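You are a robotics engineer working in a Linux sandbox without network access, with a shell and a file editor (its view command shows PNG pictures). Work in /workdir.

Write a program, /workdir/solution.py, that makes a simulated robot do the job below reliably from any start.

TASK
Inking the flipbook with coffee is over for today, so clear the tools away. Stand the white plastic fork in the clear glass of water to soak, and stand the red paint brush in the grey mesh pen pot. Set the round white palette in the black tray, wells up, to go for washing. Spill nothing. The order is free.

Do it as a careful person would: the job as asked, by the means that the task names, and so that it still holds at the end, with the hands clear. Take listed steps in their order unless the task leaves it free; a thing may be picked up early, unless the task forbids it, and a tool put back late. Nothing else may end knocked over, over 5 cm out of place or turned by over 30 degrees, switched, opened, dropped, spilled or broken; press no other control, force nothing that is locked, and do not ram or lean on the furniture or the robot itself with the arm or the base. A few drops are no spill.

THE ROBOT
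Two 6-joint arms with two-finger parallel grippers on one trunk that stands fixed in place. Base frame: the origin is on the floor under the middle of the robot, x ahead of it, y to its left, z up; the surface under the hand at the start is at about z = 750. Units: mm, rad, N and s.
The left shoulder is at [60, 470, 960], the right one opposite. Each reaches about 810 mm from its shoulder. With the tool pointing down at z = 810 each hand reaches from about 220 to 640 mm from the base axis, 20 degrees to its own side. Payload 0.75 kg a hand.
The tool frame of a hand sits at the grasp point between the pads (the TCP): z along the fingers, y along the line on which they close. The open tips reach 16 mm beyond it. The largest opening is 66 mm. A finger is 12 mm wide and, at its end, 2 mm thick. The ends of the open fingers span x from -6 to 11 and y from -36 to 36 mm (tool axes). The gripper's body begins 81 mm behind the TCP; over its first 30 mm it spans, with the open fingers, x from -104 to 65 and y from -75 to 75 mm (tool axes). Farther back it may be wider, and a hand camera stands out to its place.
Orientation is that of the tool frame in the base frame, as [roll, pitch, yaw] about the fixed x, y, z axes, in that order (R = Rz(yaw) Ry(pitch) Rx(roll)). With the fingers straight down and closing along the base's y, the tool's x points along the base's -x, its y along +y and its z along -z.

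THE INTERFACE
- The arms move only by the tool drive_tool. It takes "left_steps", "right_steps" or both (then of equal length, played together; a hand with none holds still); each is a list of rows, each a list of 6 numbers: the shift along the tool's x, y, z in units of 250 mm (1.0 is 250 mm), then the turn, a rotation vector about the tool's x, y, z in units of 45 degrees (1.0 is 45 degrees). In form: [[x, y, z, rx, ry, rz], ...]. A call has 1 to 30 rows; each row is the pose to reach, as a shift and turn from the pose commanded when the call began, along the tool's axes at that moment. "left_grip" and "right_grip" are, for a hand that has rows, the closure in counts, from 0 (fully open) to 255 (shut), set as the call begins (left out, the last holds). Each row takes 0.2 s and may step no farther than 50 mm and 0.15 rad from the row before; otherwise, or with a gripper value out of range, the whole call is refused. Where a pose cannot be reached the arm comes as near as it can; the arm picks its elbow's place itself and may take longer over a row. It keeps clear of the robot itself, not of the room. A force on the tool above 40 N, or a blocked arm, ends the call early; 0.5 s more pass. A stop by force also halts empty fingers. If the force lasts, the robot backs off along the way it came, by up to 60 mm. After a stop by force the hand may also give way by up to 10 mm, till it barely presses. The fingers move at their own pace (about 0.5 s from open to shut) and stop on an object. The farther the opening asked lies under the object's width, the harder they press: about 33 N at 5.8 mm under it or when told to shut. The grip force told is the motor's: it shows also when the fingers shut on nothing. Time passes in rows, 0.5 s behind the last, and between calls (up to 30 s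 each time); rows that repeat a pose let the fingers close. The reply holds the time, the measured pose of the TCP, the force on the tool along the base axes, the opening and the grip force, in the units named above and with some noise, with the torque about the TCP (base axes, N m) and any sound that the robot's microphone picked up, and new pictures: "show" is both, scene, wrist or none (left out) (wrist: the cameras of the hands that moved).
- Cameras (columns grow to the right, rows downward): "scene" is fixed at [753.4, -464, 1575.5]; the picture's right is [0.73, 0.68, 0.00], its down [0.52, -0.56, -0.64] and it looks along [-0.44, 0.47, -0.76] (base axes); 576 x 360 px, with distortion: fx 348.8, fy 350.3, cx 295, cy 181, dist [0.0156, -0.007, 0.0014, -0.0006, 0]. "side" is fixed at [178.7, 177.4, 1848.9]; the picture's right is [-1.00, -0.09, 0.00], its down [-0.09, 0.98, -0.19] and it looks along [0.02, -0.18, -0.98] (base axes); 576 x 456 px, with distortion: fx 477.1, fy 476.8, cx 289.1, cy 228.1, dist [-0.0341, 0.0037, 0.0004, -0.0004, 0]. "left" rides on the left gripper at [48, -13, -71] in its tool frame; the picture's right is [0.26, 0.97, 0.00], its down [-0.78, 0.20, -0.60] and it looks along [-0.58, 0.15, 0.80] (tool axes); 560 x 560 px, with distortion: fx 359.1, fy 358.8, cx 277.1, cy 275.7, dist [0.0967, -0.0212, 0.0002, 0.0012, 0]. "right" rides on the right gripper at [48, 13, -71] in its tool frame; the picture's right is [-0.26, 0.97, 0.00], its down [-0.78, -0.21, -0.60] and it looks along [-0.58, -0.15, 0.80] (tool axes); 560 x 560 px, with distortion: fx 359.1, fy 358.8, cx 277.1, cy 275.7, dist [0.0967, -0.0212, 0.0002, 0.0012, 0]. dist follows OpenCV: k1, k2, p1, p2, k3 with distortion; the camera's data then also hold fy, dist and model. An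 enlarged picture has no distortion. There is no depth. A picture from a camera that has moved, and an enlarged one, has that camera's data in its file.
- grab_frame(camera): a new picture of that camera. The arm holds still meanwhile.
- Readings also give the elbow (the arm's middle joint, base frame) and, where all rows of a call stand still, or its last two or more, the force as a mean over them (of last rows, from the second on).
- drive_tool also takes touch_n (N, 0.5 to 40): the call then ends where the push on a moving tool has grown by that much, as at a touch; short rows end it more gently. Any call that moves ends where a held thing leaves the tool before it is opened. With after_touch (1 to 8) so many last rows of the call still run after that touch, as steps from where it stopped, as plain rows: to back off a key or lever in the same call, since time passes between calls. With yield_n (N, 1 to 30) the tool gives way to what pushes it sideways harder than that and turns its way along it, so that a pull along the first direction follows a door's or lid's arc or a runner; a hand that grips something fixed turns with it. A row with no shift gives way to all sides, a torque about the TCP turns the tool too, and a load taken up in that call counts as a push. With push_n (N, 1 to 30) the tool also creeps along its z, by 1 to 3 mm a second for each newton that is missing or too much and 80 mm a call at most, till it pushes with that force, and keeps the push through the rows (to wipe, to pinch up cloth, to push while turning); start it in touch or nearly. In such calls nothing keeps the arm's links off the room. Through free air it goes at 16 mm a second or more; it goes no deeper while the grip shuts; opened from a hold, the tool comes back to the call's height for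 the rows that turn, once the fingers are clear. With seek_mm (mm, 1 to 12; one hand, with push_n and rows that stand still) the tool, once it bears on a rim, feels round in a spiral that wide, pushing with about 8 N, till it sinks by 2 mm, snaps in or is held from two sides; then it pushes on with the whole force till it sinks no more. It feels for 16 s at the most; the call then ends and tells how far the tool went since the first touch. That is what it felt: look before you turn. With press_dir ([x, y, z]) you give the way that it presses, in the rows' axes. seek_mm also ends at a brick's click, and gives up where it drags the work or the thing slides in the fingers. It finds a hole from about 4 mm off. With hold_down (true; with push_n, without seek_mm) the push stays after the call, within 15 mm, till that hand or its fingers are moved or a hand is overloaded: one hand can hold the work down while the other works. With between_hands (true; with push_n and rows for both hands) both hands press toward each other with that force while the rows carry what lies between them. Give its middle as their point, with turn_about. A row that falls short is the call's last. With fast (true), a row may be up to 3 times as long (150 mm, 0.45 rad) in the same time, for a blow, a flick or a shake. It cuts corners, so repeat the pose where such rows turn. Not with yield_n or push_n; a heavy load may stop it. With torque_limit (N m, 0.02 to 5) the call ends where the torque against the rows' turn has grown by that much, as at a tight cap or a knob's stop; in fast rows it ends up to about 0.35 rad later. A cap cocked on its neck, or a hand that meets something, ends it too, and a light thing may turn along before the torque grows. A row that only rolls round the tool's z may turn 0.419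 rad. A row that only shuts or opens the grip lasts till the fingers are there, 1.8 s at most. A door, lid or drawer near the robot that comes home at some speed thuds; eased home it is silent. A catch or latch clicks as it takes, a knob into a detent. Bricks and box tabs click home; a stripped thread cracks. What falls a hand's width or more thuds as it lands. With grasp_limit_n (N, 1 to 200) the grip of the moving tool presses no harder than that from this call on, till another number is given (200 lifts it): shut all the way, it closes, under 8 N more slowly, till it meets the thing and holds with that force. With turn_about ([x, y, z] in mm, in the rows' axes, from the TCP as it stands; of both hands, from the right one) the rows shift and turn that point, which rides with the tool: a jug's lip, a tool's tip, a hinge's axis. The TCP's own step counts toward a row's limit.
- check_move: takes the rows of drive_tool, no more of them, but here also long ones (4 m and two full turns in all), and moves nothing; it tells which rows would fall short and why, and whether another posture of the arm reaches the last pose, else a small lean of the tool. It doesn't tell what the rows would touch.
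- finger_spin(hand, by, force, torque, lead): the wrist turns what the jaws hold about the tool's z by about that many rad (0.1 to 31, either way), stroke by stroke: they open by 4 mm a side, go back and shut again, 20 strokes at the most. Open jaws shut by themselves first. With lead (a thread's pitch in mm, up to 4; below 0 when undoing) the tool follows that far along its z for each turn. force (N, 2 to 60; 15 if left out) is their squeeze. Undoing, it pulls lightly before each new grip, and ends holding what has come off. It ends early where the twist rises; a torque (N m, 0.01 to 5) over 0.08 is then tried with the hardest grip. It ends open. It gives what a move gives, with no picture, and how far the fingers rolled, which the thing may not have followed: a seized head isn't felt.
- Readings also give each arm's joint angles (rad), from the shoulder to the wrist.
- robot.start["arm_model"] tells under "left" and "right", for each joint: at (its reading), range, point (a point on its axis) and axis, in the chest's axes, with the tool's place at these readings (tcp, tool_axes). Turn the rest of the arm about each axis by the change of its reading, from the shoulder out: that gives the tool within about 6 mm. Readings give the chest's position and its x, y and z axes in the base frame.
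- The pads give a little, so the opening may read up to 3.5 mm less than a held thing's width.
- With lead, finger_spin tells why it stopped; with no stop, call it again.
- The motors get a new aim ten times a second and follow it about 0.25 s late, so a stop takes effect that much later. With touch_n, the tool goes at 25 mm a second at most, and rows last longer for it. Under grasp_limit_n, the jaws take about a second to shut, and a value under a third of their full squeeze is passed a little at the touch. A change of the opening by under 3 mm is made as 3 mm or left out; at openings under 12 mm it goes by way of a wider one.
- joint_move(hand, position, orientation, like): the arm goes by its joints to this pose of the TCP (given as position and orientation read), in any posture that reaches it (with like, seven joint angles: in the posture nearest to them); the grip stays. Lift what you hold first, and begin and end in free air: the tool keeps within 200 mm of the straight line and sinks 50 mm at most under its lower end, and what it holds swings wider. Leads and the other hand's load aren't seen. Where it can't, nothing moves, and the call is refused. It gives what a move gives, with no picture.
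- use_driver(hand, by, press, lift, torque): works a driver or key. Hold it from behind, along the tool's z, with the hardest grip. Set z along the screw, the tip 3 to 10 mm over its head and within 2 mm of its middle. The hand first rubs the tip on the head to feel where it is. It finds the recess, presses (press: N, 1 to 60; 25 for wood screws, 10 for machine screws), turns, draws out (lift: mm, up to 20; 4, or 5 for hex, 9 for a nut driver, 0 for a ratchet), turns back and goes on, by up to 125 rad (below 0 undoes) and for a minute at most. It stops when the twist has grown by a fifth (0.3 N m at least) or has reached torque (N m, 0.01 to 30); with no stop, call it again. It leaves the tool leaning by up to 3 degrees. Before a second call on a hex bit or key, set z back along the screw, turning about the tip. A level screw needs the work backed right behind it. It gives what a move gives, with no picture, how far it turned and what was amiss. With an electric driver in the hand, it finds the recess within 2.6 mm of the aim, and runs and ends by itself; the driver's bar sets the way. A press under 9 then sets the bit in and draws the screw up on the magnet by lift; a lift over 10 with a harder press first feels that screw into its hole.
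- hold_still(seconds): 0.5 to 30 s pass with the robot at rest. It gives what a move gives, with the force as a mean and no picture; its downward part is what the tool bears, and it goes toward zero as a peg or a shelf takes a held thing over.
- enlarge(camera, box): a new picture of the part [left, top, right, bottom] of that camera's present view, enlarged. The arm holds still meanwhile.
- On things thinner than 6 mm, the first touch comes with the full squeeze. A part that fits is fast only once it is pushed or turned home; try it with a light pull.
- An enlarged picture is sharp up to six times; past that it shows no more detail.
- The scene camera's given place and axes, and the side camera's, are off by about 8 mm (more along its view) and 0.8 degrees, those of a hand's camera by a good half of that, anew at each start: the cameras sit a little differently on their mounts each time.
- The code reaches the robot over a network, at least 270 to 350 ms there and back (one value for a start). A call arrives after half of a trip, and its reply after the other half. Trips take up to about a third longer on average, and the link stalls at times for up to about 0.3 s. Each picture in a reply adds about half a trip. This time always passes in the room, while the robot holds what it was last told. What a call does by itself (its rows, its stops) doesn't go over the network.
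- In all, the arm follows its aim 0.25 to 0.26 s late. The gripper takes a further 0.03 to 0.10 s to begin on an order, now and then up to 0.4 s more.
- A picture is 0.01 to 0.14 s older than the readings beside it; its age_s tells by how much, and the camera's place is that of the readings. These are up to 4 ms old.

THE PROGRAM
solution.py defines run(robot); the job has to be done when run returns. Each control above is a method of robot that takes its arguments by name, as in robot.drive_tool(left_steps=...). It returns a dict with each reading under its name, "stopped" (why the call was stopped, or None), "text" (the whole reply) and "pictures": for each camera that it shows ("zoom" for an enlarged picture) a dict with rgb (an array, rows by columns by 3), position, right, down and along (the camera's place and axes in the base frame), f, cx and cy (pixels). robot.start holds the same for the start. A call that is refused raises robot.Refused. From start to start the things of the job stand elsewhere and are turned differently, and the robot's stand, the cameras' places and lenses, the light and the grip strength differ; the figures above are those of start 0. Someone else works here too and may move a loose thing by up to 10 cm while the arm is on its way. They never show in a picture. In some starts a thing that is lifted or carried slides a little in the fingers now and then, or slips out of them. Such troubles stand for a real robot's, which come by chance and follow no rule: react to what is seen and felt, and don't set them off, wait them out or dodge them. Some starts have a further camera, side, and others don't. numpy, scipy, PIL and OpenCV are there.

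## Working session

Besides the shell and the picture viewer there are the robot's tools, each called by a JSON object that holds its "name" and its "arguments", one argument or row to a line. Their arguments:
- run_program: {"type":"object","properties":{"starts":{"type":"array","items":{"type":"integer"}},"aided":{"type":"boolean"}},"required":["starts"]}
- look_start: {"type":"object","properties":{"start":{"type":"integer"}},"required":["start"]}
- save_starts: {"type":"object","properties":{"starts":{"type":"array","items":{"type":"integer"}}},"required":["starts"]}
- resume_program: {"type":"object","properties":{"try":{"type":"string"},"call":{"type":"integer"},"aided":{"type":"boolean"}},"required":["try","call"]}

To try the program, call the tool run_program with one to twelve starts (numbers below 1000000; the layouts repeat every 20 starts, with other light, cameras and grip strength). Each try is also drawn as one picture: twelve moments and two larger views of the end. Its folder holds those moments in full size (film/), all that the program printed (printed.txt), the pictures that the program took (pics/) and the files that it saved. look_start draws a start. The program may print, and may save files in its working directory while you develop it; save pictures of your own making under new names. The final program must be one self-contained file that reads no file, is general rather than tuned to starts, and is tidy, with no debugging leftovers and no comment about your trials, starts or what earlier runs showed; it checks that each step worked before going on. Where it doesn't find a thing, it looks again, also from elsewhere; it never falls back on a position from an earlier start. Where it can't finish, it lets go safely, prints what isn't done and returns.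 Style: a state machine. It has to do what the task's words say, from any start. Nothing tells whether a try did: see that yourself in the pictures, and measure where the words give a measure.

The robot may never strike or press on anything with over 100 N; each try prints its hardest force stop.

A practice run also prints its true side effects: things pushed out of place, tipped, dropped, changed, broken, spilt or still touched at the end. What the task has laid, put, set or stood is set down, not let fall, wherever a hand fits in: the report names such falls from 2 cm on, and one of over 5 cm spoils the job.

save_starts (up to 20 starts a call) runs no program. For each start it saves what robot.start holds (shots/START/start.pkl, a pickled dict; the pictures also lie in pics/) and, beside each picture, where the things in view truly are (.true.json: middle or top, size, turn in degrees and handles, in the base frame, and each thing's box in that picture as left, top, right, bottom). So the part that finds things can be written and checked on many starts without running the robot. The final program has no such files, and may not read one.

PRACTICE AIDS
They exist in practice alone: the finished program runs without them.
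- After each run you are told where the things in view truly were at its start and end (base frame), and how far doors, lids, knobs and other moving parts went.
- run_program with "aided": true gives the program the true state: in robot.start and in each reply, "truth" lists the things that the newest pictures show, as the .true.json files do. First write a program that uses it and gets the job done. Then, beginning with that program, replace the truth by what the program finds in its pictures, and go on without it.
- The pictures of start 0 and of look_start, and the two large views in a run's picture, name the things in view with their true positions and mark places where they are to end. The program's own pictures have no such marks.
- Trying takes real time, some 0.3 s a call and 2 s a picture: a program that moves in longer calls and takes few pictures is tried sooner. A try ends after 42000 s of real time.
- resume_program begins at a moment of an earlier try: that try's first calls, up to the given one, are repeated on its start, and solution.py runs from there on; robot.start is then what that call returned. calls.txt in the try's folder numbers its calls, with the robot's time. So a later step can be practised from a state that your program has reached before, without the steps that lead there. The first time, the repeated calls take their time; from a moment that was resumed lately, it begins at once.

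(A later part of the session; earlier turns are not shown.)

{"name": "run_program", "arguments": {
  "starts": [170,171,172,173,174,175,176,177,178,179],
  "aided": false
}}

```text
start 170: the program ran to its end; ended at 785 s after 305 calls; force stops 0; side effects: none; picture: runs/036_start170/film.png
truly, at the start (base frame, mm): stained plastic fork middle [490.0, -34.0, 756.0], turned 79.0 degrees; rinsing glass middle [387.0, -30.0, 796.0], turned -53.0 degrees; paint palette middle [621.0, -91.0, 757.0], turned -92.0 degrees; card tray top [420.0, 210.0, 754.0], turned -90.0 degrees; paint brush middle [508.0, -282.0, 753.0], turned -89.0 degrees; pen pot middle [272.0, -264.0, 799.0], turned 141.0 degrees; card tray middle [420.0, 210.0, 782.0], turned -90.0 degrees; finished card middle [656.0, 187.0, 750.0], its own corners [[607.0, 263.0, 750.0], [608.0, 111.0, 750.0], [705.0, 112.0, 750.0], [703.0, 264.0, 750.0]], 100% lying open
truly, at the end (base frame, mm): stained plastic fork middle [391.0, -15.0, 822.0], turned 72.0 degrees; rinsing glass middle [387.0, -30.0, 796.0], turned -53.0 degrees; paint palette middle [445.0, 207.0, 761.0], turned 107.0 degrees; card tray top [420.0, 210.0, 754.0], turned -90.0 degrees; paint brush middle [266.0, -246.0, 830.0], turned -67.0 degrees; pen pot middle [272.0, -264.0, 799.0], turned 141.0 degrees; pencil middle [400.0, 562.0, 754.0], turned -90.0 degrees; paper napkin middle [520.0, -400.0, 750.0], its own corners [[443.0, -350.0, 750.0], [470.0, -477.0, 750.0], [597.0, -450.0, 751.0], [570.0, -323.0, 751.0]], 100% lying open; eraser middle [520.0, 640.0, 755.0], turned -20.0 degrees; half-inked card middle [570.0, 450.0, 759.0], its own corners [[522.0, 526.0, 759.0], [522.0, 374.0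, 759.0], [618.0, 374.0, 759.0], [618.0, 526.0, 759.0]], 100% lying open; card tray middle [420.0, 210.0, 783.0], turned -90.0 degrees
truly, parts that move: desk fan vanes turns from 0 (shut) to 180 (open) degrees: 0 at the start, 0 to 0 on the way, 0 at the end; key lamp switch turns from -8 (shut) to 8 (open) degrees: 8 at the start, 8 to 8 on the way, 8 at the end; dial turns from 0 (shut) to 355 (open) degrees: 0 at the start, 0 to 0 on the way, 0 at the end; desk fan speed dial turns from 0 (shut) to 120 (open) degrees: 0 at the start, 0 to 0 on the way, 0 at the end; light pad power key slides from 0 (shut) to 2 (open) mm: -0 at the start, -0 to -0 on the way, -0 at the end
In 'lay_aside': the right arm stopped: stopped in row 16 (right hand): the held thing left the tool; the commanded pose is now the measured one.
In 'grasp': the right arm stopped: stopped in row 8 (right hand): the held thing left the tool; the commanded pose is now the measured one.
The fork is in the glass.
The brush is in the pot.
The palette is in the tray.

start 171: the program ran to its end; ended at 702 s after 248 calls; force stops 0; side effects: none; picture: runs/036_start171/film.png
truly, at the start (base frame, mm): stained plastic fork middle [391.0, 34.0, 756.0], turned 89.0 degrees; rinsing glass middle [258.0, -65.0, 796.0], turned -6.0 degrees; paint palette middle [590.0, 46.0, 757.0], turned -90.0 degrees; card tray top [370.0, 260.0, 754.0], turned -90.0 degrees; paint brush middle [566.0, -76.0, 753.0], turned 8.0 degrees; pen pot middle [320.0, -187.0, 799.0], turned 121.0 degrees; card tray middle [370.0, 260.0, 782.0], turned -90.0 degrees; finished card middle [606.0, 237.0, 750.0], its own corners [[557.0, 313.0, 750.0], [558.0, 161.0, 750.0], [655.0, 162.0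, 750.0], [653.0, 314.0, 750.0]], 100% lying open; small coffee jug middle [560.0, -210.0, 790.0], turned -65.0 degrees
truly, at the end (base frame, mm): stained plastic fork middle [276.0, -70.0, 820.0], turned -11.0 degrees; rinsing glass middle [258.0, -65.0, 796.0], turned -6.0 degrees; paint palette middle [419.0, 243.0, 761.0], turned -118.0 degrees; card tray top [370.0, 260.0, 754.0], turned -90.0 degrees; paint brush middle [337.0, -196.0, 830.0], turned 151.0 degrees; pen pot middle [320.0, -187.0, 799.0], turned 121.0 degrees; pencil middle [350.0, 612.0, 754.0], turned -90.0 degrees; card tray middle [370.0, 260.0, 783.0], turned -90.0 degrees; paper napkin middle [470.0, -350.0, 750.0], its own corners [[393.0, -300.0, 750.0], [420.0, -427.0, 750.0], [547.0, -400.0, 751.0], [520.0, -273.0, 751.0]], 100% lying open; half-inked card middle [520.0, 500.0, 759.0], its own corners [[472.0, 576.0, 759.0], [472.0, 424.0, 759.0], [568.0, 424.0, 759.0], [568.0, 576.0, 759.0]], 100% lying open; light pad middle [525.0, 520.0, 754.0], turned -90.0 degrees; wrapped pack of cards middle [560.0, -490.0, 762.0], turned -10.0 degrees; eraser middle [470.0, 690.0, 755.0], turned -20.0 degrees
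truly, parts that move: light pad power key slides from 0 (shut) to 2 (open) mm: -0 at the start, -0 to -0 on the way, -0 at the end; desk fan vanes turns from 0 (shut) to 180 (open) degrees: 0 at the start, 0 to 0 on the way, 0 at the end; desk fan speed dial turns from 0 (shut) to 120 (open) degrees: 0 at the start, 0 to 0 on the way, 0 at the end; dial turns from 0 (shut) to 355 (open) degrees: 0 at the start, 0 to 0 on the way, 0 at the end
In 'approach': the fork is not under the hand.
The fork is in the glass.
The brush is in the pot.
The palette is in the tray.

start 172: the program ran to its end; ended at 940 s after 345 calls; force stops 0; side effects: none; picture: runs/036_start172/film.png
truly, at the start (base frame, mm): stained plastic fork middle [445.0, -70.0, 756.0], turned -94.0 degrees; rinsing glass middle [294.0, -48.0, 796.0], turned -39.0 degrees; paint palette middle [605.0, -53.0, 757.0], turned 20.0 degrees; card tray top [420.0, 210.0, 754.0], turned -90.0 degrees; paint brush middle [440.0, -297.0, 753.0], turned -72.0 degrees; pen pot middle [232.0, -213.0, 799.0], turned -60.0 degrees; card tray middle [420.0, 210.0, 782.0], turned -90.0 degrees; small coffee jug middle [610.0, -260.0, 790.0], turned -65.0 degrees; paper napkin middle [520.0, -400.0, 750.0], its own corners [[443.0, -350.0, 750.0], [470.0, -477.0, 750.0], [597.0, -450.0, 751.0], [570.0, -323.0, 751.0]], 100% lying open; finished card middle [656.0, 187.0, 750.0], its own corners [[607.0, 263.0, 750.0], [608.0, 111.0, 750.0], [705.0, 111.0, 750.0], [703.0, 264.0, 750.0]], 100% lying open
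truly, at the end (base frame, mm): stained plastic fork middle [279.0, -38.0, 820.0], turned 139.0 degrees; rinsing glass middle [294.0, -48.0, 796.0], turned -39.0 degrees; paint palette middle [471.0, 211.0, 761.0], turned 60.0 degrees; card tray top [420.0, 210.0, 754.0], turned -90.0 degrees; paint brush middle [214.0, -205.0, 830.0], turned -37.0 degrees; pen pot middle [232.0, -213.0, 799.0], turned -60.0 degrees; pencil middle [400.0, 562.0, 754.0], turned -90.0 degrees; paper napkin middle [520.0, -400.0, 750.0], its own corners [[443.0, -350.0, 750.0], [470.0, -477.0, 750.0], [597.0, -450.0, 751.0], [570.0, -323.0, 751.0]], 100% lying open; card tray middle [420.0, 210.0, 783.0], turned -90.0 degrees; half-inked card middle [570.0, 450.0, 759.0], its own corners [[522.0, 526.0, 759.0], [522.0, 374.0, 759.0], [618.0, 374.0, 759.0], [618.0, 526.0, 759.0]], 100% lying open; eraser middle [520.0, 640.0, 755.0], turned -20.0 degrees
truly, parts that move: desk fan vanes turns from 0 (shut) to 180 (open) degrees: 0 at the start, 0 to 0 on the way, 0 at the end; desk fan speed dial turns from 0 (shut) to 120 (open) degrees: 0 at the start, 0 to 0 on the way, 0 at the end; dial turns from 0 (shut) to 355 (open) degrees: 0 at the start, 0 to 0 on the way, 0 at the end; light pad power key slides from 0 (shut) to 2 (open) mm: -0 at the start, -0 to -0 on the way, -0 at the end; key lamp switch turns from -8 (shut) to 8 (open) degrees: 8 at the start, 8 to 8 on the way, 8 at the end
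In 'gauge': the right arm stopped: stopped in row 11 (right hand): the held thing left the tool; the commanded pose is now the measured one.
The fork is in the glass.
The brush is in the pot.
The palette is in the tray.

start 173: the program ran to its end; ended at 687 s after 248 calls; force stops 0; side effects: none; picture: runs/036_start173/film.png
truly, at the start (base frame, mm): stained plastic fork middle [431.0, -28.0, 756.0], turned 121.0 degrees; rinsing glass middle [302.0, -68.0, 796.0], turned 163.0 degrees; paint palette middle [597.0, -33.0, 757.0], turned -92.0 degrees; card tray top [370.0, 210.0, 754.0], turned -90.0 degrees; paint brush middle [389.0, -246.0, 753.0], turned 180.0 degrees; pen pot middle [225.0, -198.0, 799.0], turned -16.0 degrees; card tray middle [370.0, 210.0, 782.0], turned -90.0 degrees; small coffee jug middle [560.0, -260.0, 790.0], turned -65.0 degrees
truly, at the end (base frame, mm): stained plastic fork middle [295.0, -84.0, 820.0], turned -112.0 degrees; rinsing glass middle [302.0, -68.0, 796.0], turned 163.0 degrees; paint palette middle [346.0, 209.0, 761.0], turned -139.0 degrees; card tray top [370.0, 210.0, 754.0], turned -90.0 degrees; paint brush middle [207.0, -192.0, 831.0], turned -29.0 degrees; pen pot middle [225.0, -198.0, 799.0], turned -16.0 degrees; pencil middle [350.0, 562.0, 754.0], turned -90.0 degrees; paper napkin middle [470.0, -400.0, 750.0], its own corners [[393.0, -350.0, 750.0], [420.0, -477.0, 750.0], [547.0, -450.0, 751.0], [520.0, -323.0, 751.0]], 100% lying open; half-inked card middle [520.0, 450.0, 759.0], its own corners [[472.0, 526.0, 759.0], [472.0, 374.0, 759.0], [568.0, 374.0, 759.0], [568.0, 526.0, 759.0]], 100% lying open; eraser middle [470.0, 640.0, 755.0], turned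 -20.0 degrees; light pad middle [525.0, 470.0, 754.0], turned -90.0 degrees; card tray middle [370.0, 210.0, 783.0], turned -90.0 degrees; wrapped pack of cards middle [560.0, -540.0, 762.0], turned -10.0 degrees
truly, parts that move: light pad power key slides from 0 (shut) to 2 (open) mm: -0 at the start, -0 to -0 on the way, -0 at the end; desk fan vanes turns from 0 (shut) to 180 (open) degrees: 0 at the start, 0 to 0 on the way, 0 at the end; dial turns from 0 (shut) to 355 (open) degrees: 0 at the start, 0 to 0 on the way, 0 at the end; desk fan speed dial turns from 0 (shut) to 120 (open) degrees: 0 at the start, 0 to 0 on the way, 0 at the end
The fork is in the glass.
The brush is in the pot.
The palette is in the tray.

start 174: the program ran to its end; ended at 838 s after 321 calls; force stops 0; side effects: none; picture: runs/036_start174/film.png
truly, at the start (base frame, mm): stained plastic fork middle [381.0, -45.0, 756.0], turned -85.0 degrees; rinsing glass middle [270.0, -62.0, 796.0], turned 13.0 degrees; paint palette middle [573.0, -37.0, 757.0], turned -97.0 degrees; card tray top [370.0, 210.0, 754.0], turned -90.0 degrees; paint brush middle [479.0, -240.0, 753.0], turned -97.0 degrees; pen pot middle [298.0, -202.0, 799.0], turned -73.0 degrees; card tray middle [370.0, 210.0, 782.0], turned -90.0 degrees; finished card middle [606.0, 187.0, 750.0], its own corners [[557.0, 263.0, 750.0], [558.0, 111.0, 750.0], [655.0, 112.0, 750.0], [653.0, 264.0, 750.0]], 100% lying open; small coffee jug middle [560.0, -260.0, 790.0], turned -65.0 degrees
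truly, at the end (base frame, mm): stained plastic fork middle [255.0, -53.0, 820.0], turned 153.0 degrees; rinsing glass middle [270.0, -62.0, 796.0], turned 13.0 degrees; paint palette middle [426.0, 193.0, 761.0], turned -118.0 degrees; card tray top [370.0, 210.0, 754.0], turned -90.0 degrees; paint brush middle [311.0, -217.0, 831.0], turned 144.0 degrees; pen pot middle [298.0, -202.0, 799.0], turned -73.0 degrees; pencil middle [350.0, 562.0, 754.0], turned -90.0 degrees; paper napkin middle [470.0, -400.0, 750.0], its own corners [[393.0, -350.0, 750.0], [420.0, -477.0, 750.0], [547.0, -451.0, 751.0], [521.0, -323.0, 751.0]], 100% lying open; half-inked card middle [520.0, 450.0, 759.0], its own corners [[472.0, 526.0, 759.0], [472.0, 374.0, 759.0], [568.0, 374.0, 759.0], [568.0, 526.0, 759.0]], 100% lying open; light pad middle [525.0, 470.0, 754.0], turned -90.0 degrees; eraser middle [470.0, 640.0, 755.0], turned -20.0 degrees; card tray middle [370.0, 210.0, 783.0], turned -90.0 degrees; wrapped pack of cards middle [560.0, -540.0, 762.0], turned -10.0 degrees
truly, parts that move: desk fan vanes turns from 0 (shut) to 180 (open) degrees: 0 at the start, 0 to 0 on the way, 0 at the end; key lamp switch turns from -8 (shut) to 8 (open) degrees: 8 at the start, 8 to 8 on the way, 8 at the end; dial turns from 0 (shut) to 355 (open) degrees: 0 at the start, 0 to 0 on the way, 0 at the end; desk fan speed dial turns from 0 (shut) to 120 (open) degrees: 0 at the start, 0 to 0 on the way, 0 at the end; light pad power key slides from 0 (shut) to 2 (open) mm: -0 at the start, -0 to -0 on the way, -0 at the end
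In 'approach': the palette is not under the hand.
In 'gauge': the right arm stopped: stopped in row 6 (right hand): the held thing left the tool; the commanded pose is now the measured one.
The fork is in the glass.
The brush is in the pot.
The palette is in the tray.

start 175: the program ran to its end; ended at 585 s after 226 calls; force stops 0; side effects: none; picture: runs/036_start175/film.png
truly, at the start (base frame, mm): stained plastic fork middle [404.0, 80.0, 756.0], turned -142.0 degrees; rinsing glass middle [246.0, 89.0, 796.0], turned 102.0 degrees; paint palette middle [592.0, 65.0, 757.0], turned 81.0 degrees; card tray top [370.0, 310.0, 754.0], turned -90.0 degrees; paint brush middle [382.0, -158.0, 753.0], turned -102.0 degrees; pen pot middle [266.0, -173.0, 799.0], turned -149.0 degrees; card tray middle [370.0, 310.0, 782.0], turned -90.0 degrees; small coffee jug middle [560.0, -160.0, 790.0], turned -65.0 degrees; paper napkin middle [470.0, -300.0, 750.0], its own corners [[393.0, -250.0, 750.0], [420.0, -377.0, 750.0], [547.0, -350.0, 751.0], [520.0, -223.0, 751.0]], 100% lying open; finished card middle [606.0, 287.0, 750.0], its own corners [[557.0, 363.0, 750.0], [558.0, 211.0, 750.0], [655.0, 212.0, 750.0], [653.0, 364.0, 750.0]], 100% lying open
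truly, at the end (base frame, mm): stained plastic fork middle [229.0, 84.0, 821.0], turned -159.0 degrees; rinsing glass middle [246.0, 89.0, 796.0], turned 102.0 degrees; paint palette middle [421.0, 294.0, 761.0], turned 60.0 degrees; card tray top [370.0, 310.0, 754.0], turned -90.0 degrees; paint brush middle [256.0, -157.0, 830.0], turned -63.0 degrees; pen pot middle [266.0, -173.0, 799.0], turned -149.0 degrees; card tray middle [370.0, 310.0, 783.0], turned -90.0 degrees; pencil middle [350.0, 662.0, 754.0], turned -90.0 degrees; half-inked card middle [520.0, 550.0, 759.0], its own corners [[472.0, 626.0, 759.0], [472.0, 474.0, 759.0], [568.0, 474.0, 759.0], [568.0, 626.0, 759.0]], 100% lying open; paper napkin middle [470.0, -300.0, 750.0], its own corners [[393.0, -250.0, 750.0], [420.0, -377.0, 750.0], [547.0, -350.0, 751.0], [520.0, -223.0, 751.0]], 100% lying open; light pad middle [525.0, 570.0, 754.0], turned -90.0 degrees; wrapped pack of cards middle [560.0, -440.0, 762.0], turned -10.0 degrees
truly, parts that move: light pad power key slides from 0 (shut) to 2 (open) mm: -0 at the start, -0 to -0 on the way, -0 at the end; desk fan vanes turns from 0 (shut) to 180 (open) degrees: 0 at the start, 0 to 0 on the way, 0 at the end; desk fan speed dial turns from 0 (shut) to 120 (open) degrees: 0 at the start, 0 to 0 on the way, 0 at the end; key lamp switch turns from -8 (shut) to 8 (open) degrees: 8 at the start, 8 to 8 on the way, 8 at the end; dial turns from 0 (shut) to 355 (open) degrees: 0 at the start, 0 to 0 on the way, 0 at the end
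The fork is in the glass.
The brush is in the pot.
The palette is in the tray.

start 176: the program ran to its end; ended at 599 s after 216 calls; force stops 0; side effects: none; picture: runs/036_start176/film.png
truly, at the start (base frame, mm): stained plastic fork middle [447.0, 79.0, 756.0], turned -96.0 degrees; rinsing glass middle [234.0, 92.0, 796.0], turned 162.0 degrees; paint palette middle [606.0, 53.0, 757.0], turned -86.0 degrees; card tray top [420.0, 310.0, 754.0], turned -90.0 degrees; paint brush middle [438.0, -235.0, 753.0], turned -128.0 degrees; pen pot middle [349.0, -64.0, 799.0], turned -159.0 degrees; card tray middle [420.0, 310.0, 782.0], turned -90.0 degrees; small coffee jug middle [610.0, -160.0, 790.0], turned -65.0 degrees; paper napkin middle [520.0, -300.0, 750.0], its own corners [[443.0, -250.0, 750.0], [470.0, -377.0, 750.0], [597.0, -350.0, 751.0], [570.0, -223.0, 751.0]], 100% lying open
truly, at the end (base frame, mm): stained plastic fork middle [217.0, 89.0, 820.0], turned -168.0 degrees; rinsing glass middle [234.0, 92.0, 796.0], turned 162.0 degrees; paint palette middle [470.0, 311.0, 761.0], turned -96.0 degrees; card tray top [420.0, 310.0, 754.0], turned -90.0 degrees; paint brush middle [354.0, -45.0, 830.0], turned -93.0 degrees; pen pot middle [349.0, -64.0, 799.0], turned -160.0 degrees; card tray middle [420.0, 310.0, 783.0], turned -90.0 degrees; pencil middle [400.0, 662.0, 754.0], turned -90.0 degrees
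truly, parts that move: desk fan vanes turns from 0 (shut) to 180 (open) degrees: 0 at the start, 0 to 0 on the way, 0 at the end; key lamp switch turns from -8 (shut) to 8 (open) degrees: 8 at the start, 8 to 8 on the way, 8 at the end; dial turns from 0 (shut) to 355 (open) degrees: 0 at the start, 0 to 0 on the way, 0 at the end; light pad power key slides from 0 (shut) to 2 (open) mm: -0 at the start, -0 to -0 on the way, -0 at the end; desk fan speed dial turns from 0 (shut) to 120 (open) degrees: 0 at the start, 0 to 0 on the way, 0 at the end
The fork is in the glass.
The brush is in the pot.
The palette is in the tray.

start 177: the program ran to its end; ended at 566 s after 203 calls; force stops 0; side effects: none; picture: runs/036_start177/film.png
truly, at the start (base frame, mm): stained plastic fork middle [463.0, -311.0, 756.0], turned -92.0 degrees; rinsing glass middle [278.0, -108.0, 796.0], turned -20.0 degrees; paint palette middle [617.0, -197.0, 757.0], turned -91.0 degrees; card tray top [420.0, 110.0, 754.0], turned -90.0 degrees; paint brush middle [516.0, -331.0, 753.0], turned -91.0 degrees; pen pot middle [242.0, -337.0, 799.0], turned -129.0 degrees; card tray middle [420.0, 110.0, 782.0], turned -90.0 degrees; finished card middle [656.0, 87.0, 750.0], its own corners [[607.0, 163.0, 750.0], [608.0, 11.0, 750.0], [705.0, 12.0, 750.0], [703.0, 164.0, 750.0]], 100% lying open; paper napkin middle [520.0, -500.0, 750.0], its own corners [[443.0, -450.0, 750.0], [470.0, -577.0, 750.0], [597.0, -550.0, 751.0], [570.0, -423.0, 751.0]], 100% lying open; small coffee jug middle [610.0, -360.0, 790.0], turned -65.0 degrees
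truly, at the end (base frame, mm): stained plastic fork middle [293.0, -118.0, 820.0], turned -32.0 degrees; rinsing glass middle [278.0, -108.0, 796.0], turned -20.0 degrees; paint palette middle [396.0, 95.0, 761.0], turned -53.0 degrees; card tray top [420.0, 110.0, 754.0], turned -90.0 degrees; paint brush middle [242.0, -356.0, 830.0], turned 103.0 degrees; pen pot middle [242.0, -337.0, 799.0], turned -129.0 degrees; pencil middle [400.0, 462.0, 754.0], turned -90.0 degrees; paper napkin middle [520.0, -500.0, 750.0], its own corners [[443.0, -450.0, 750.0], [470.0, -577.0, 750.0], [597.0, -550.0, 751.0], [570.0, -423.0, 751.0]], 100% lying open
truly, parts that move: dial turns from 0 (shut) to 355 (open) degrees: 0 at the start, 0 to 0 on the way, 0 at the end; desk fan speed dial turns from 0 (shut) to 120 (open) degrees: 0 at the start, 0 to 0 on the way, 0 at the end; key lamp switch turns from -8 (shut) to 8 (open) degrees: 8 at the start, 8 to 8 on the way, 8 at the end; light pad power key slides from 0 (shut) to 2 (open) mm: -0 at the start, -0 to -0 on the way, -0 at the end
The fork is in the glass.
The brush is in the pot.
The palette is in the tray.

start 178: the program ran to its end; ended at 831 s after 323 calls; force stops 0; side effects: none; picture: runs/036_start178/film.png
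truly, at the start (base frame, mm): stained plastic fork middle [495.0, 27.0, 756.0], turned -58.0 degrees; rinsing glass middle [390.0, 72.0, 796.0], turned -92.0 degrees; paint palette middle [640.0, 195.0, 757.0], turned -90.0 degrees; card tray top [420.0, 410.0, 754.0], turned -90.0 degrees; paint brush middle [431.0, -93.0, 753.0], turned 174.0 degrees; pen pot middle [279.0, -82.0, 799.0], turned 170.0 degrees; card tray middle [420.0, 410.0, 782.0], turned -90.0 degrees; paper napkin middle [520.0, -200.0, 750.0], its own corners [[443.0, -150.0, 750.0], [470.0, -277.0, 750.0], [597.0, -250.0, 751.0], [570.0, -123.0, 751.0]], 100% lying open; small coffee jug middle [610.0, -60.0, 790.0], turned -65.0 degrees; finished card middle [656.0, 387.0, 750.0], its own corners [[607.0, 463.0, 750.0], [608.0, 311.0, 750.0], [705.0, 311.0, 750.0], [703.0, 464.0, 750.0]], 100% lying open
truly, at the end (base frame, mm): stained plastic fork middle [385.0, 54.0, 820.0], turned -99.0 degrees; rinsing glass middle [390.0, 72.0, 796.0], turned -92.0 degrees; paint palette middle [472.0, 409.0, 761.0], turned -112.0 degrees; card tray top [420.0, 410.0, 754.0], turned -90.0 degrees; paint brush middle [276.0, -64.0, 830.0], turned -72.0 degrees; pen pot middle [279.0, -82.0, 799.0], turned 171.0 degrees; card tray middle [420.0, 410.0, 783.0], turned -90.0 degrees; mug middle [570.0, -700.0, 957.0], turned 110.0 degrees
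truly, parts that move: desk fan vanes turns from 0 (shut) to 180 (open) degrees: 0 at the start, 0 to 0 on the way, 0 at the end; desk fan speed dial turns from 0 (shut) to 120 (open) degrees: 0 at the start, 0 to 0 on the way, 0 at the end; key lamp switch turns from -8 (shut) to 8 (open) degrees: 8 at the start, 8 to 8 on the way, 8 at the end; dial turns from 0 (shut) to 355 (open) degrees: 0 at the start, 0 to 0 on the way, 0 at the end; light pad power key slides from 0 (shut) to 2 (open) mm: -0 at the start, -0 to -0 on the way, -0 at the end
In 'approach': the fork is not under the hand.
In 'grasp': the left arm stopped: stopped in row 8 (left hand): the held thing left the tool; the commanded pose is now the measured one.
In 'grasp': the left arm stopped: stopped in row 8 (left hand): the held thing left the tool; the commanded pose is now the measured one.
The fork is in the glass.
The brush is in the pot.
The palette is in the tray.

start 179: the program ran to its end; ended at 649 s after 236 calls; force stops 0; side effects: none; picture: runs/036_start179/film.png
truly, at the start (base frame, mm): stained plastic fork middle [468.0, -147.0, 756.0], turned -93.0 degrees; rinsing glass middle [345.0, 64.0, 796.0], turned 85.0 degrees; paint palette middle [590.0, 46.0, 757.0], turned -90.0 degrees; card tray top [370.0, 260.0, 754.0], turned -90.0 degrees; paint brush middle [400.0, -183.0, 753.0], turned -91.0 degrees; pen pot middle [265.0, -127.0, 799.0], turned -83.0 degrees; card tray middle [370.0, 260.0, 782.0], turned -90.0 degrees; small coffee jug middle [560.0, -210.0, 790.0], turned -65.0 degrees; paper napkin middle [470.0, -350.0, 750.0], its own corners [[393.0, -300.0, 750.0], [420.0, -427.0, 750.0], [547.0, -400.0, 751.0], [520.0, -273.0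, 751.0]], 100% lying open
truly, at the end (base frame, mm): stained plastic fork middle [361.0, 71.0, 820.0], turned 21.0 degrees; rinsing glass middle [345.0, 64.0, 796.0], turned 85.0 degrees; paint palette middle [419.0, 247.0, 761.0], turned -121.0 degrees; card tray top [370.0, 260.0, 754.0], turned -90.0 degrees; paint brush middle [246.0, -120.0, 830.0], turned -30.0 degrees; pen pot middle [265.0, -127.0, 799.0], turned -83.0 degrees; pencil middle [350.0, 612.0, 754.0], turned -90.0 degrees; card tray middle [370.0, 260.0, 783.0], turned -90.0 degrees; paper napkin middle [470.0, -350.0, 750.0], its own corners [[393.0, -300.0, 750.0], [420.0, -427.0, 750.0], [547.0, -400.0, 751.0], [520.0, -273.0, 751.0]], 100% lying open; half-inked card middle [520.0, 500.0, 759.0], its own corners [[472.0, 576.0, 759.0], [472.0, 424.0, 759.0], [568.0, 424.0, 759.0], [568.0, 576.0, 759.0]], 100% lying open; light pad middle [525.0, 520.0, 754.0], turned -90.0 degrees; wrapped pack of cards middle [560.0, -490.0, 762.0], turned -10.0 degrees; eraser middle [470.0, 690.0, 755.0], turned -20.0 degrees
truly, parts that move: light pad power key slides from 0 (shut) to 2 (open) mm: -0 at the start, -0 to -0 on the way, -0 at the end; desk fan vanes turns from 0 (shut) to 180 (open) degrees: 0 at the start, 0 to 0 on the way, 0 at the end; key lamp switch turns from -8 (shut) to 8 (open) degrees: 8 at the start, 8 to 8 on the way, 8 at the end; dial turns from 0 (shut) to 355 (open) degrees: 0 at the start, 0 to 0 on the way, 0 at the end
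The fork is in the glass.
The brush is in the pot.
The palette is in the tray.
```

```bash
cd /workdir
cat > /tmp/ends.py <<'E'
import cv2,glob,numpy as np
ims=[]
for d in sorted(glob.glob('/workdir/runs/03[56]_start*')):
    im=cv2.imread(sorted(glob.glob(d+'/film/11_*.png'))[0]); h,w=im.shape[:2]
    im=cv2.resize(im[int(.15*h):,int(.17*w):int(.92*w)],(450,320),interpolation=cv2.INTER_CUBIC)
    im=(255*(im/255.)**0.7).astype(np.uint8)
    cv2.putText(im,d.split('start')[-1],(5,20),0,0.7,(0,255,0),2); ims.append(im)
cv2.imwrite('/tmp/ends.png',np.vstack([np.hstack(ims[i:i+4]) for i in range(0,20,4)]))
E
python /tmp/ends.py; for d in runs/03[56]_*; do cmp solution.py $d/solution.py; done; echo checked
for d in 035_start162 035_start163 036_start170 036_start172 036_start174 036_start178; do echo $d: $(ls runs/$d/pics | grep png | grep -v zoom | sed 's/.png//;s/_left/L/;s/_right/R/;s/_scene/SC/;s/_side/SD/' | tr '\n' ' ' | cut -d' ' -f14-); done; grep -h "^In" runs/03[56]_*/printed.txt | cut -c1-60 | sed 's/the \(left\|right\) arm.*/slip/' | sort | uniq -c
```

```text
checked
035_start162: 055L 057L 064R 067R 069R 074L 077L 079L 084L 089L 114L 121R 127L 131L 135L 140L 177L 183R 186R 191R 203SC 233R 239L 242L 246L 252L 255L 259L 262L 273SC 298L 302R 307L
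035_start163: 054L 058L 065R 071L 074L 079R 085L 089L 092L 127L 133R 137R 141R 153SC 158R 160R 164R 168R 180SC 185SC 211L 217R 221R 225R 236SC 263R 267L 269L
036_start170: 060L 067R 071R 074R 079L 082L 089R 092R 096R 125R 131L 135L 139L 176L 181R 185R 189R 201SC 232R 235R 239R 243R 260R 263R 266R 271R 286R 288R 292R 297R 309SC 340R 343R 347L
036_start172: 060L 062L 066L 073R 077R 079R 085L 099L 104R 107R 110R 113R 125SC 151R 155R 158R 163R 176SC 182R 197L 203R 207R 210R 238R 244L 247L 251L 291L 297R 300R 304R 332R 336R 339R 342R 353SC 378R 383L 387R
036_start174: 059L 066R 068R 071R 077L 091L 093L 099R 103R 106R 111R 123SC 156R 158R 161R 167R 181R 187L 193R 199L 203L 206L 241L 247R 250R 253R 278R 282R 285R 288R 299SC 304R 306R 309R 312R 324SC 355R 357R 363L
036_start178: 063L 067L 071L 078R 080R 083R 088L 091L 094L 099L 137L 143R 147R 150R 160SC 192R 198L 202L 206L 211L 215L 218L 222L 226L 254L 258L 261L 264L 280L 282L 285L 289L 305L 307L 311L 314L 325SC 354L 359R 365L
      4 In 'approach': the fork is not under the hand.
      3 In 'approach': the palette is not under the hand.
      3 In 'gauge': slip
      4 In 'grasp': slip
      1 In 'lay_aside': slip
```

View /tmp/ends.png

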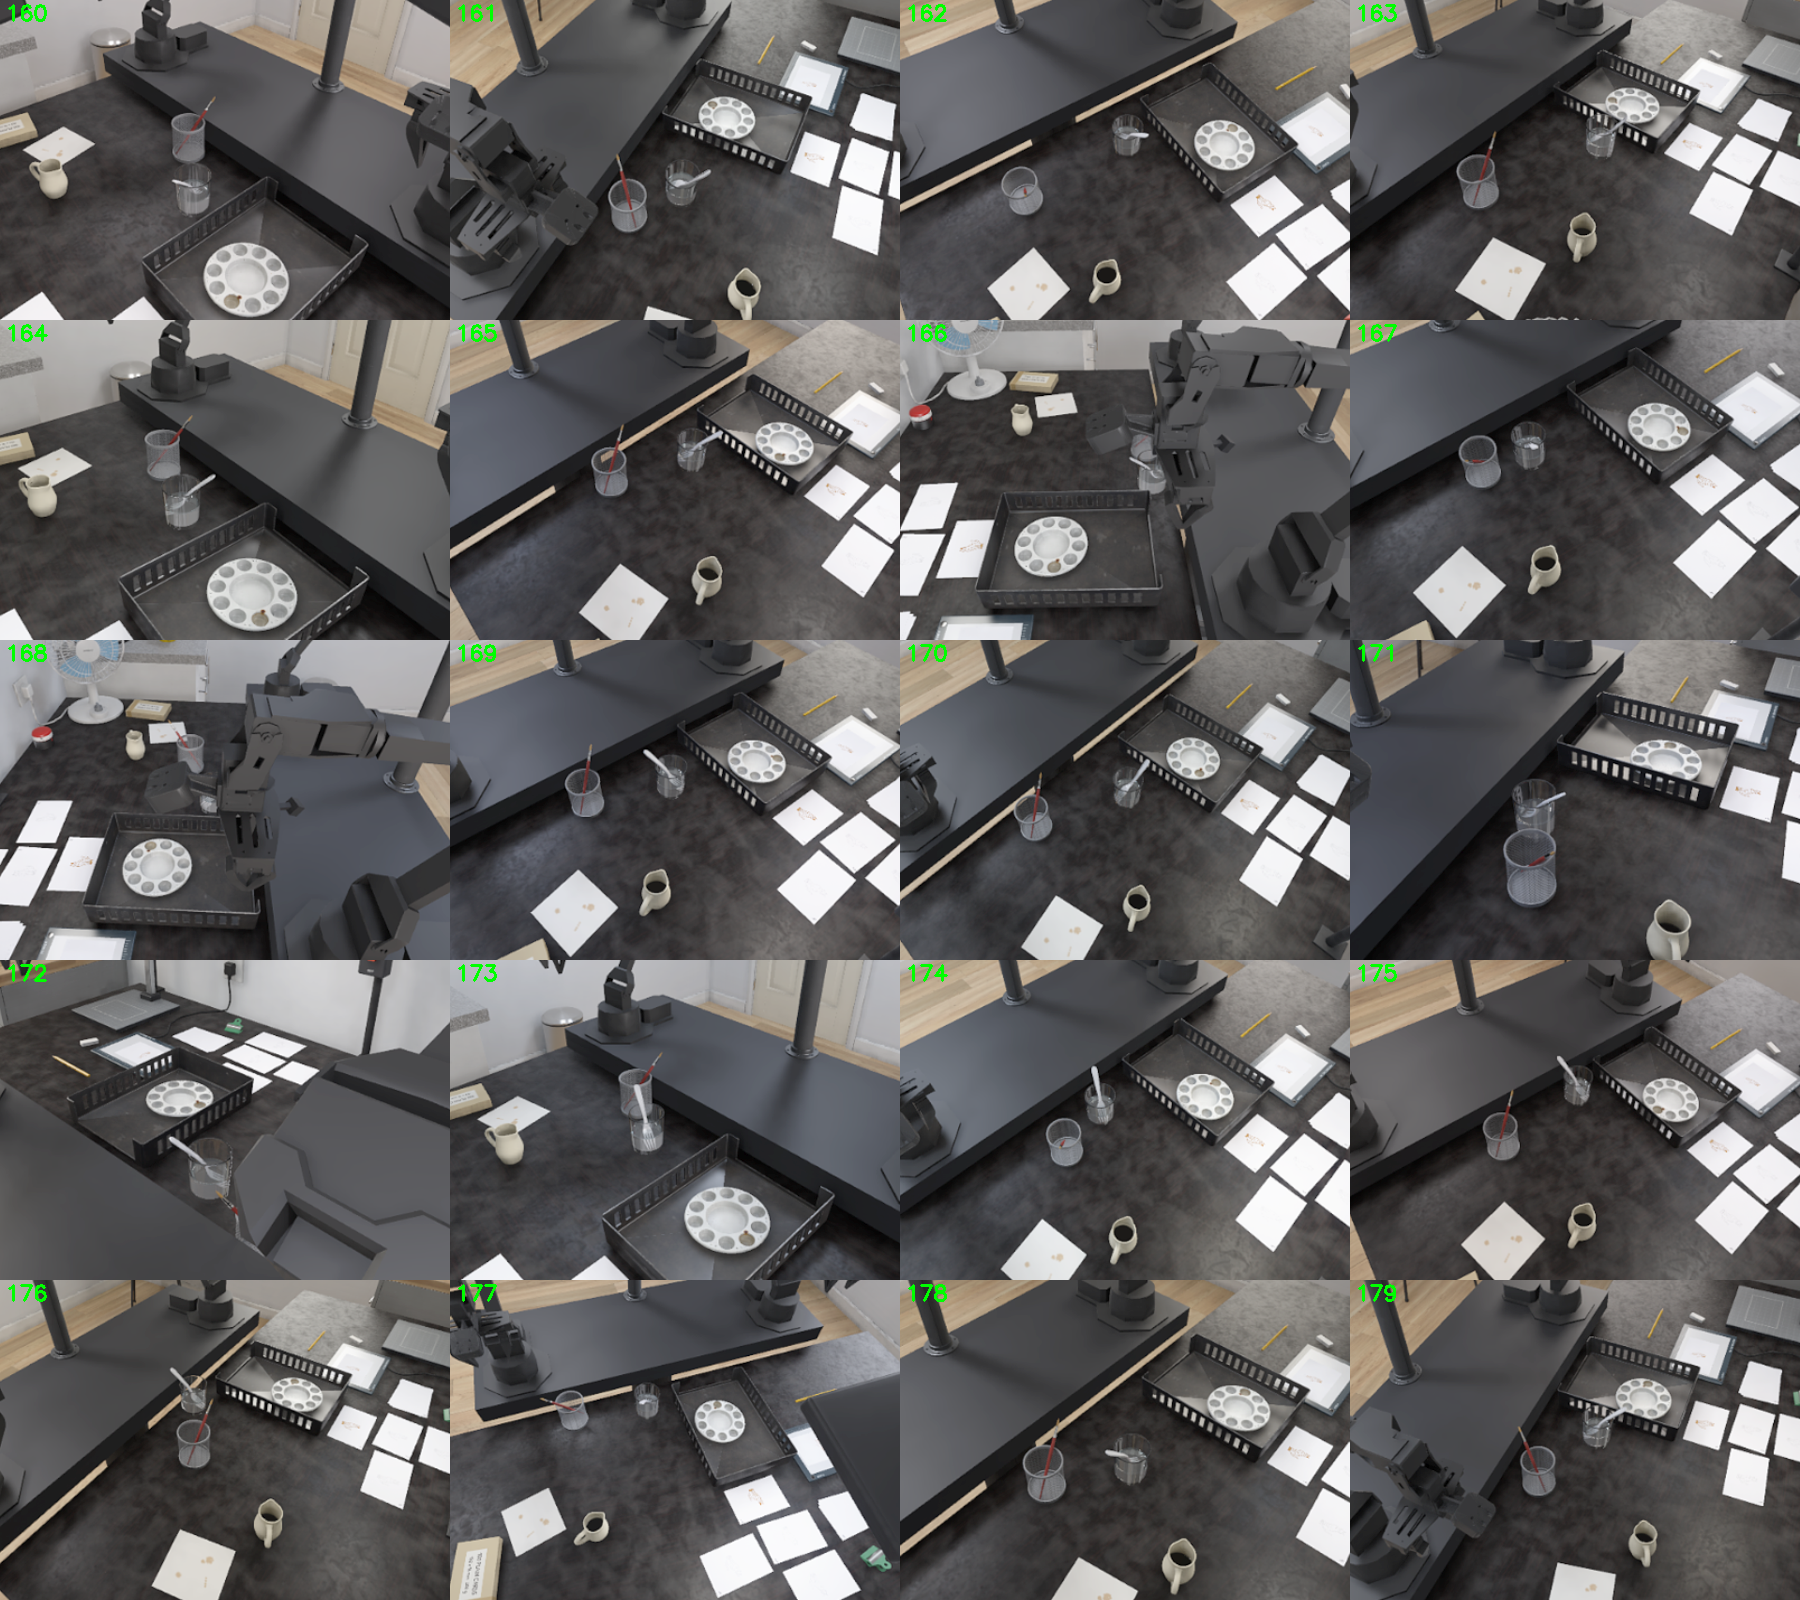

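```bash
cd /workdir && cmp solution.py dev/solution_035.py && echo identical && python3 -m py_compile solution.py && echo compiles && wc -l solution.py && grep -nE "open\(|pickle|truth|imwrite|imread|\.save\(" solution.py | head
```

```text
identical
compiles
1802 solution.py
```

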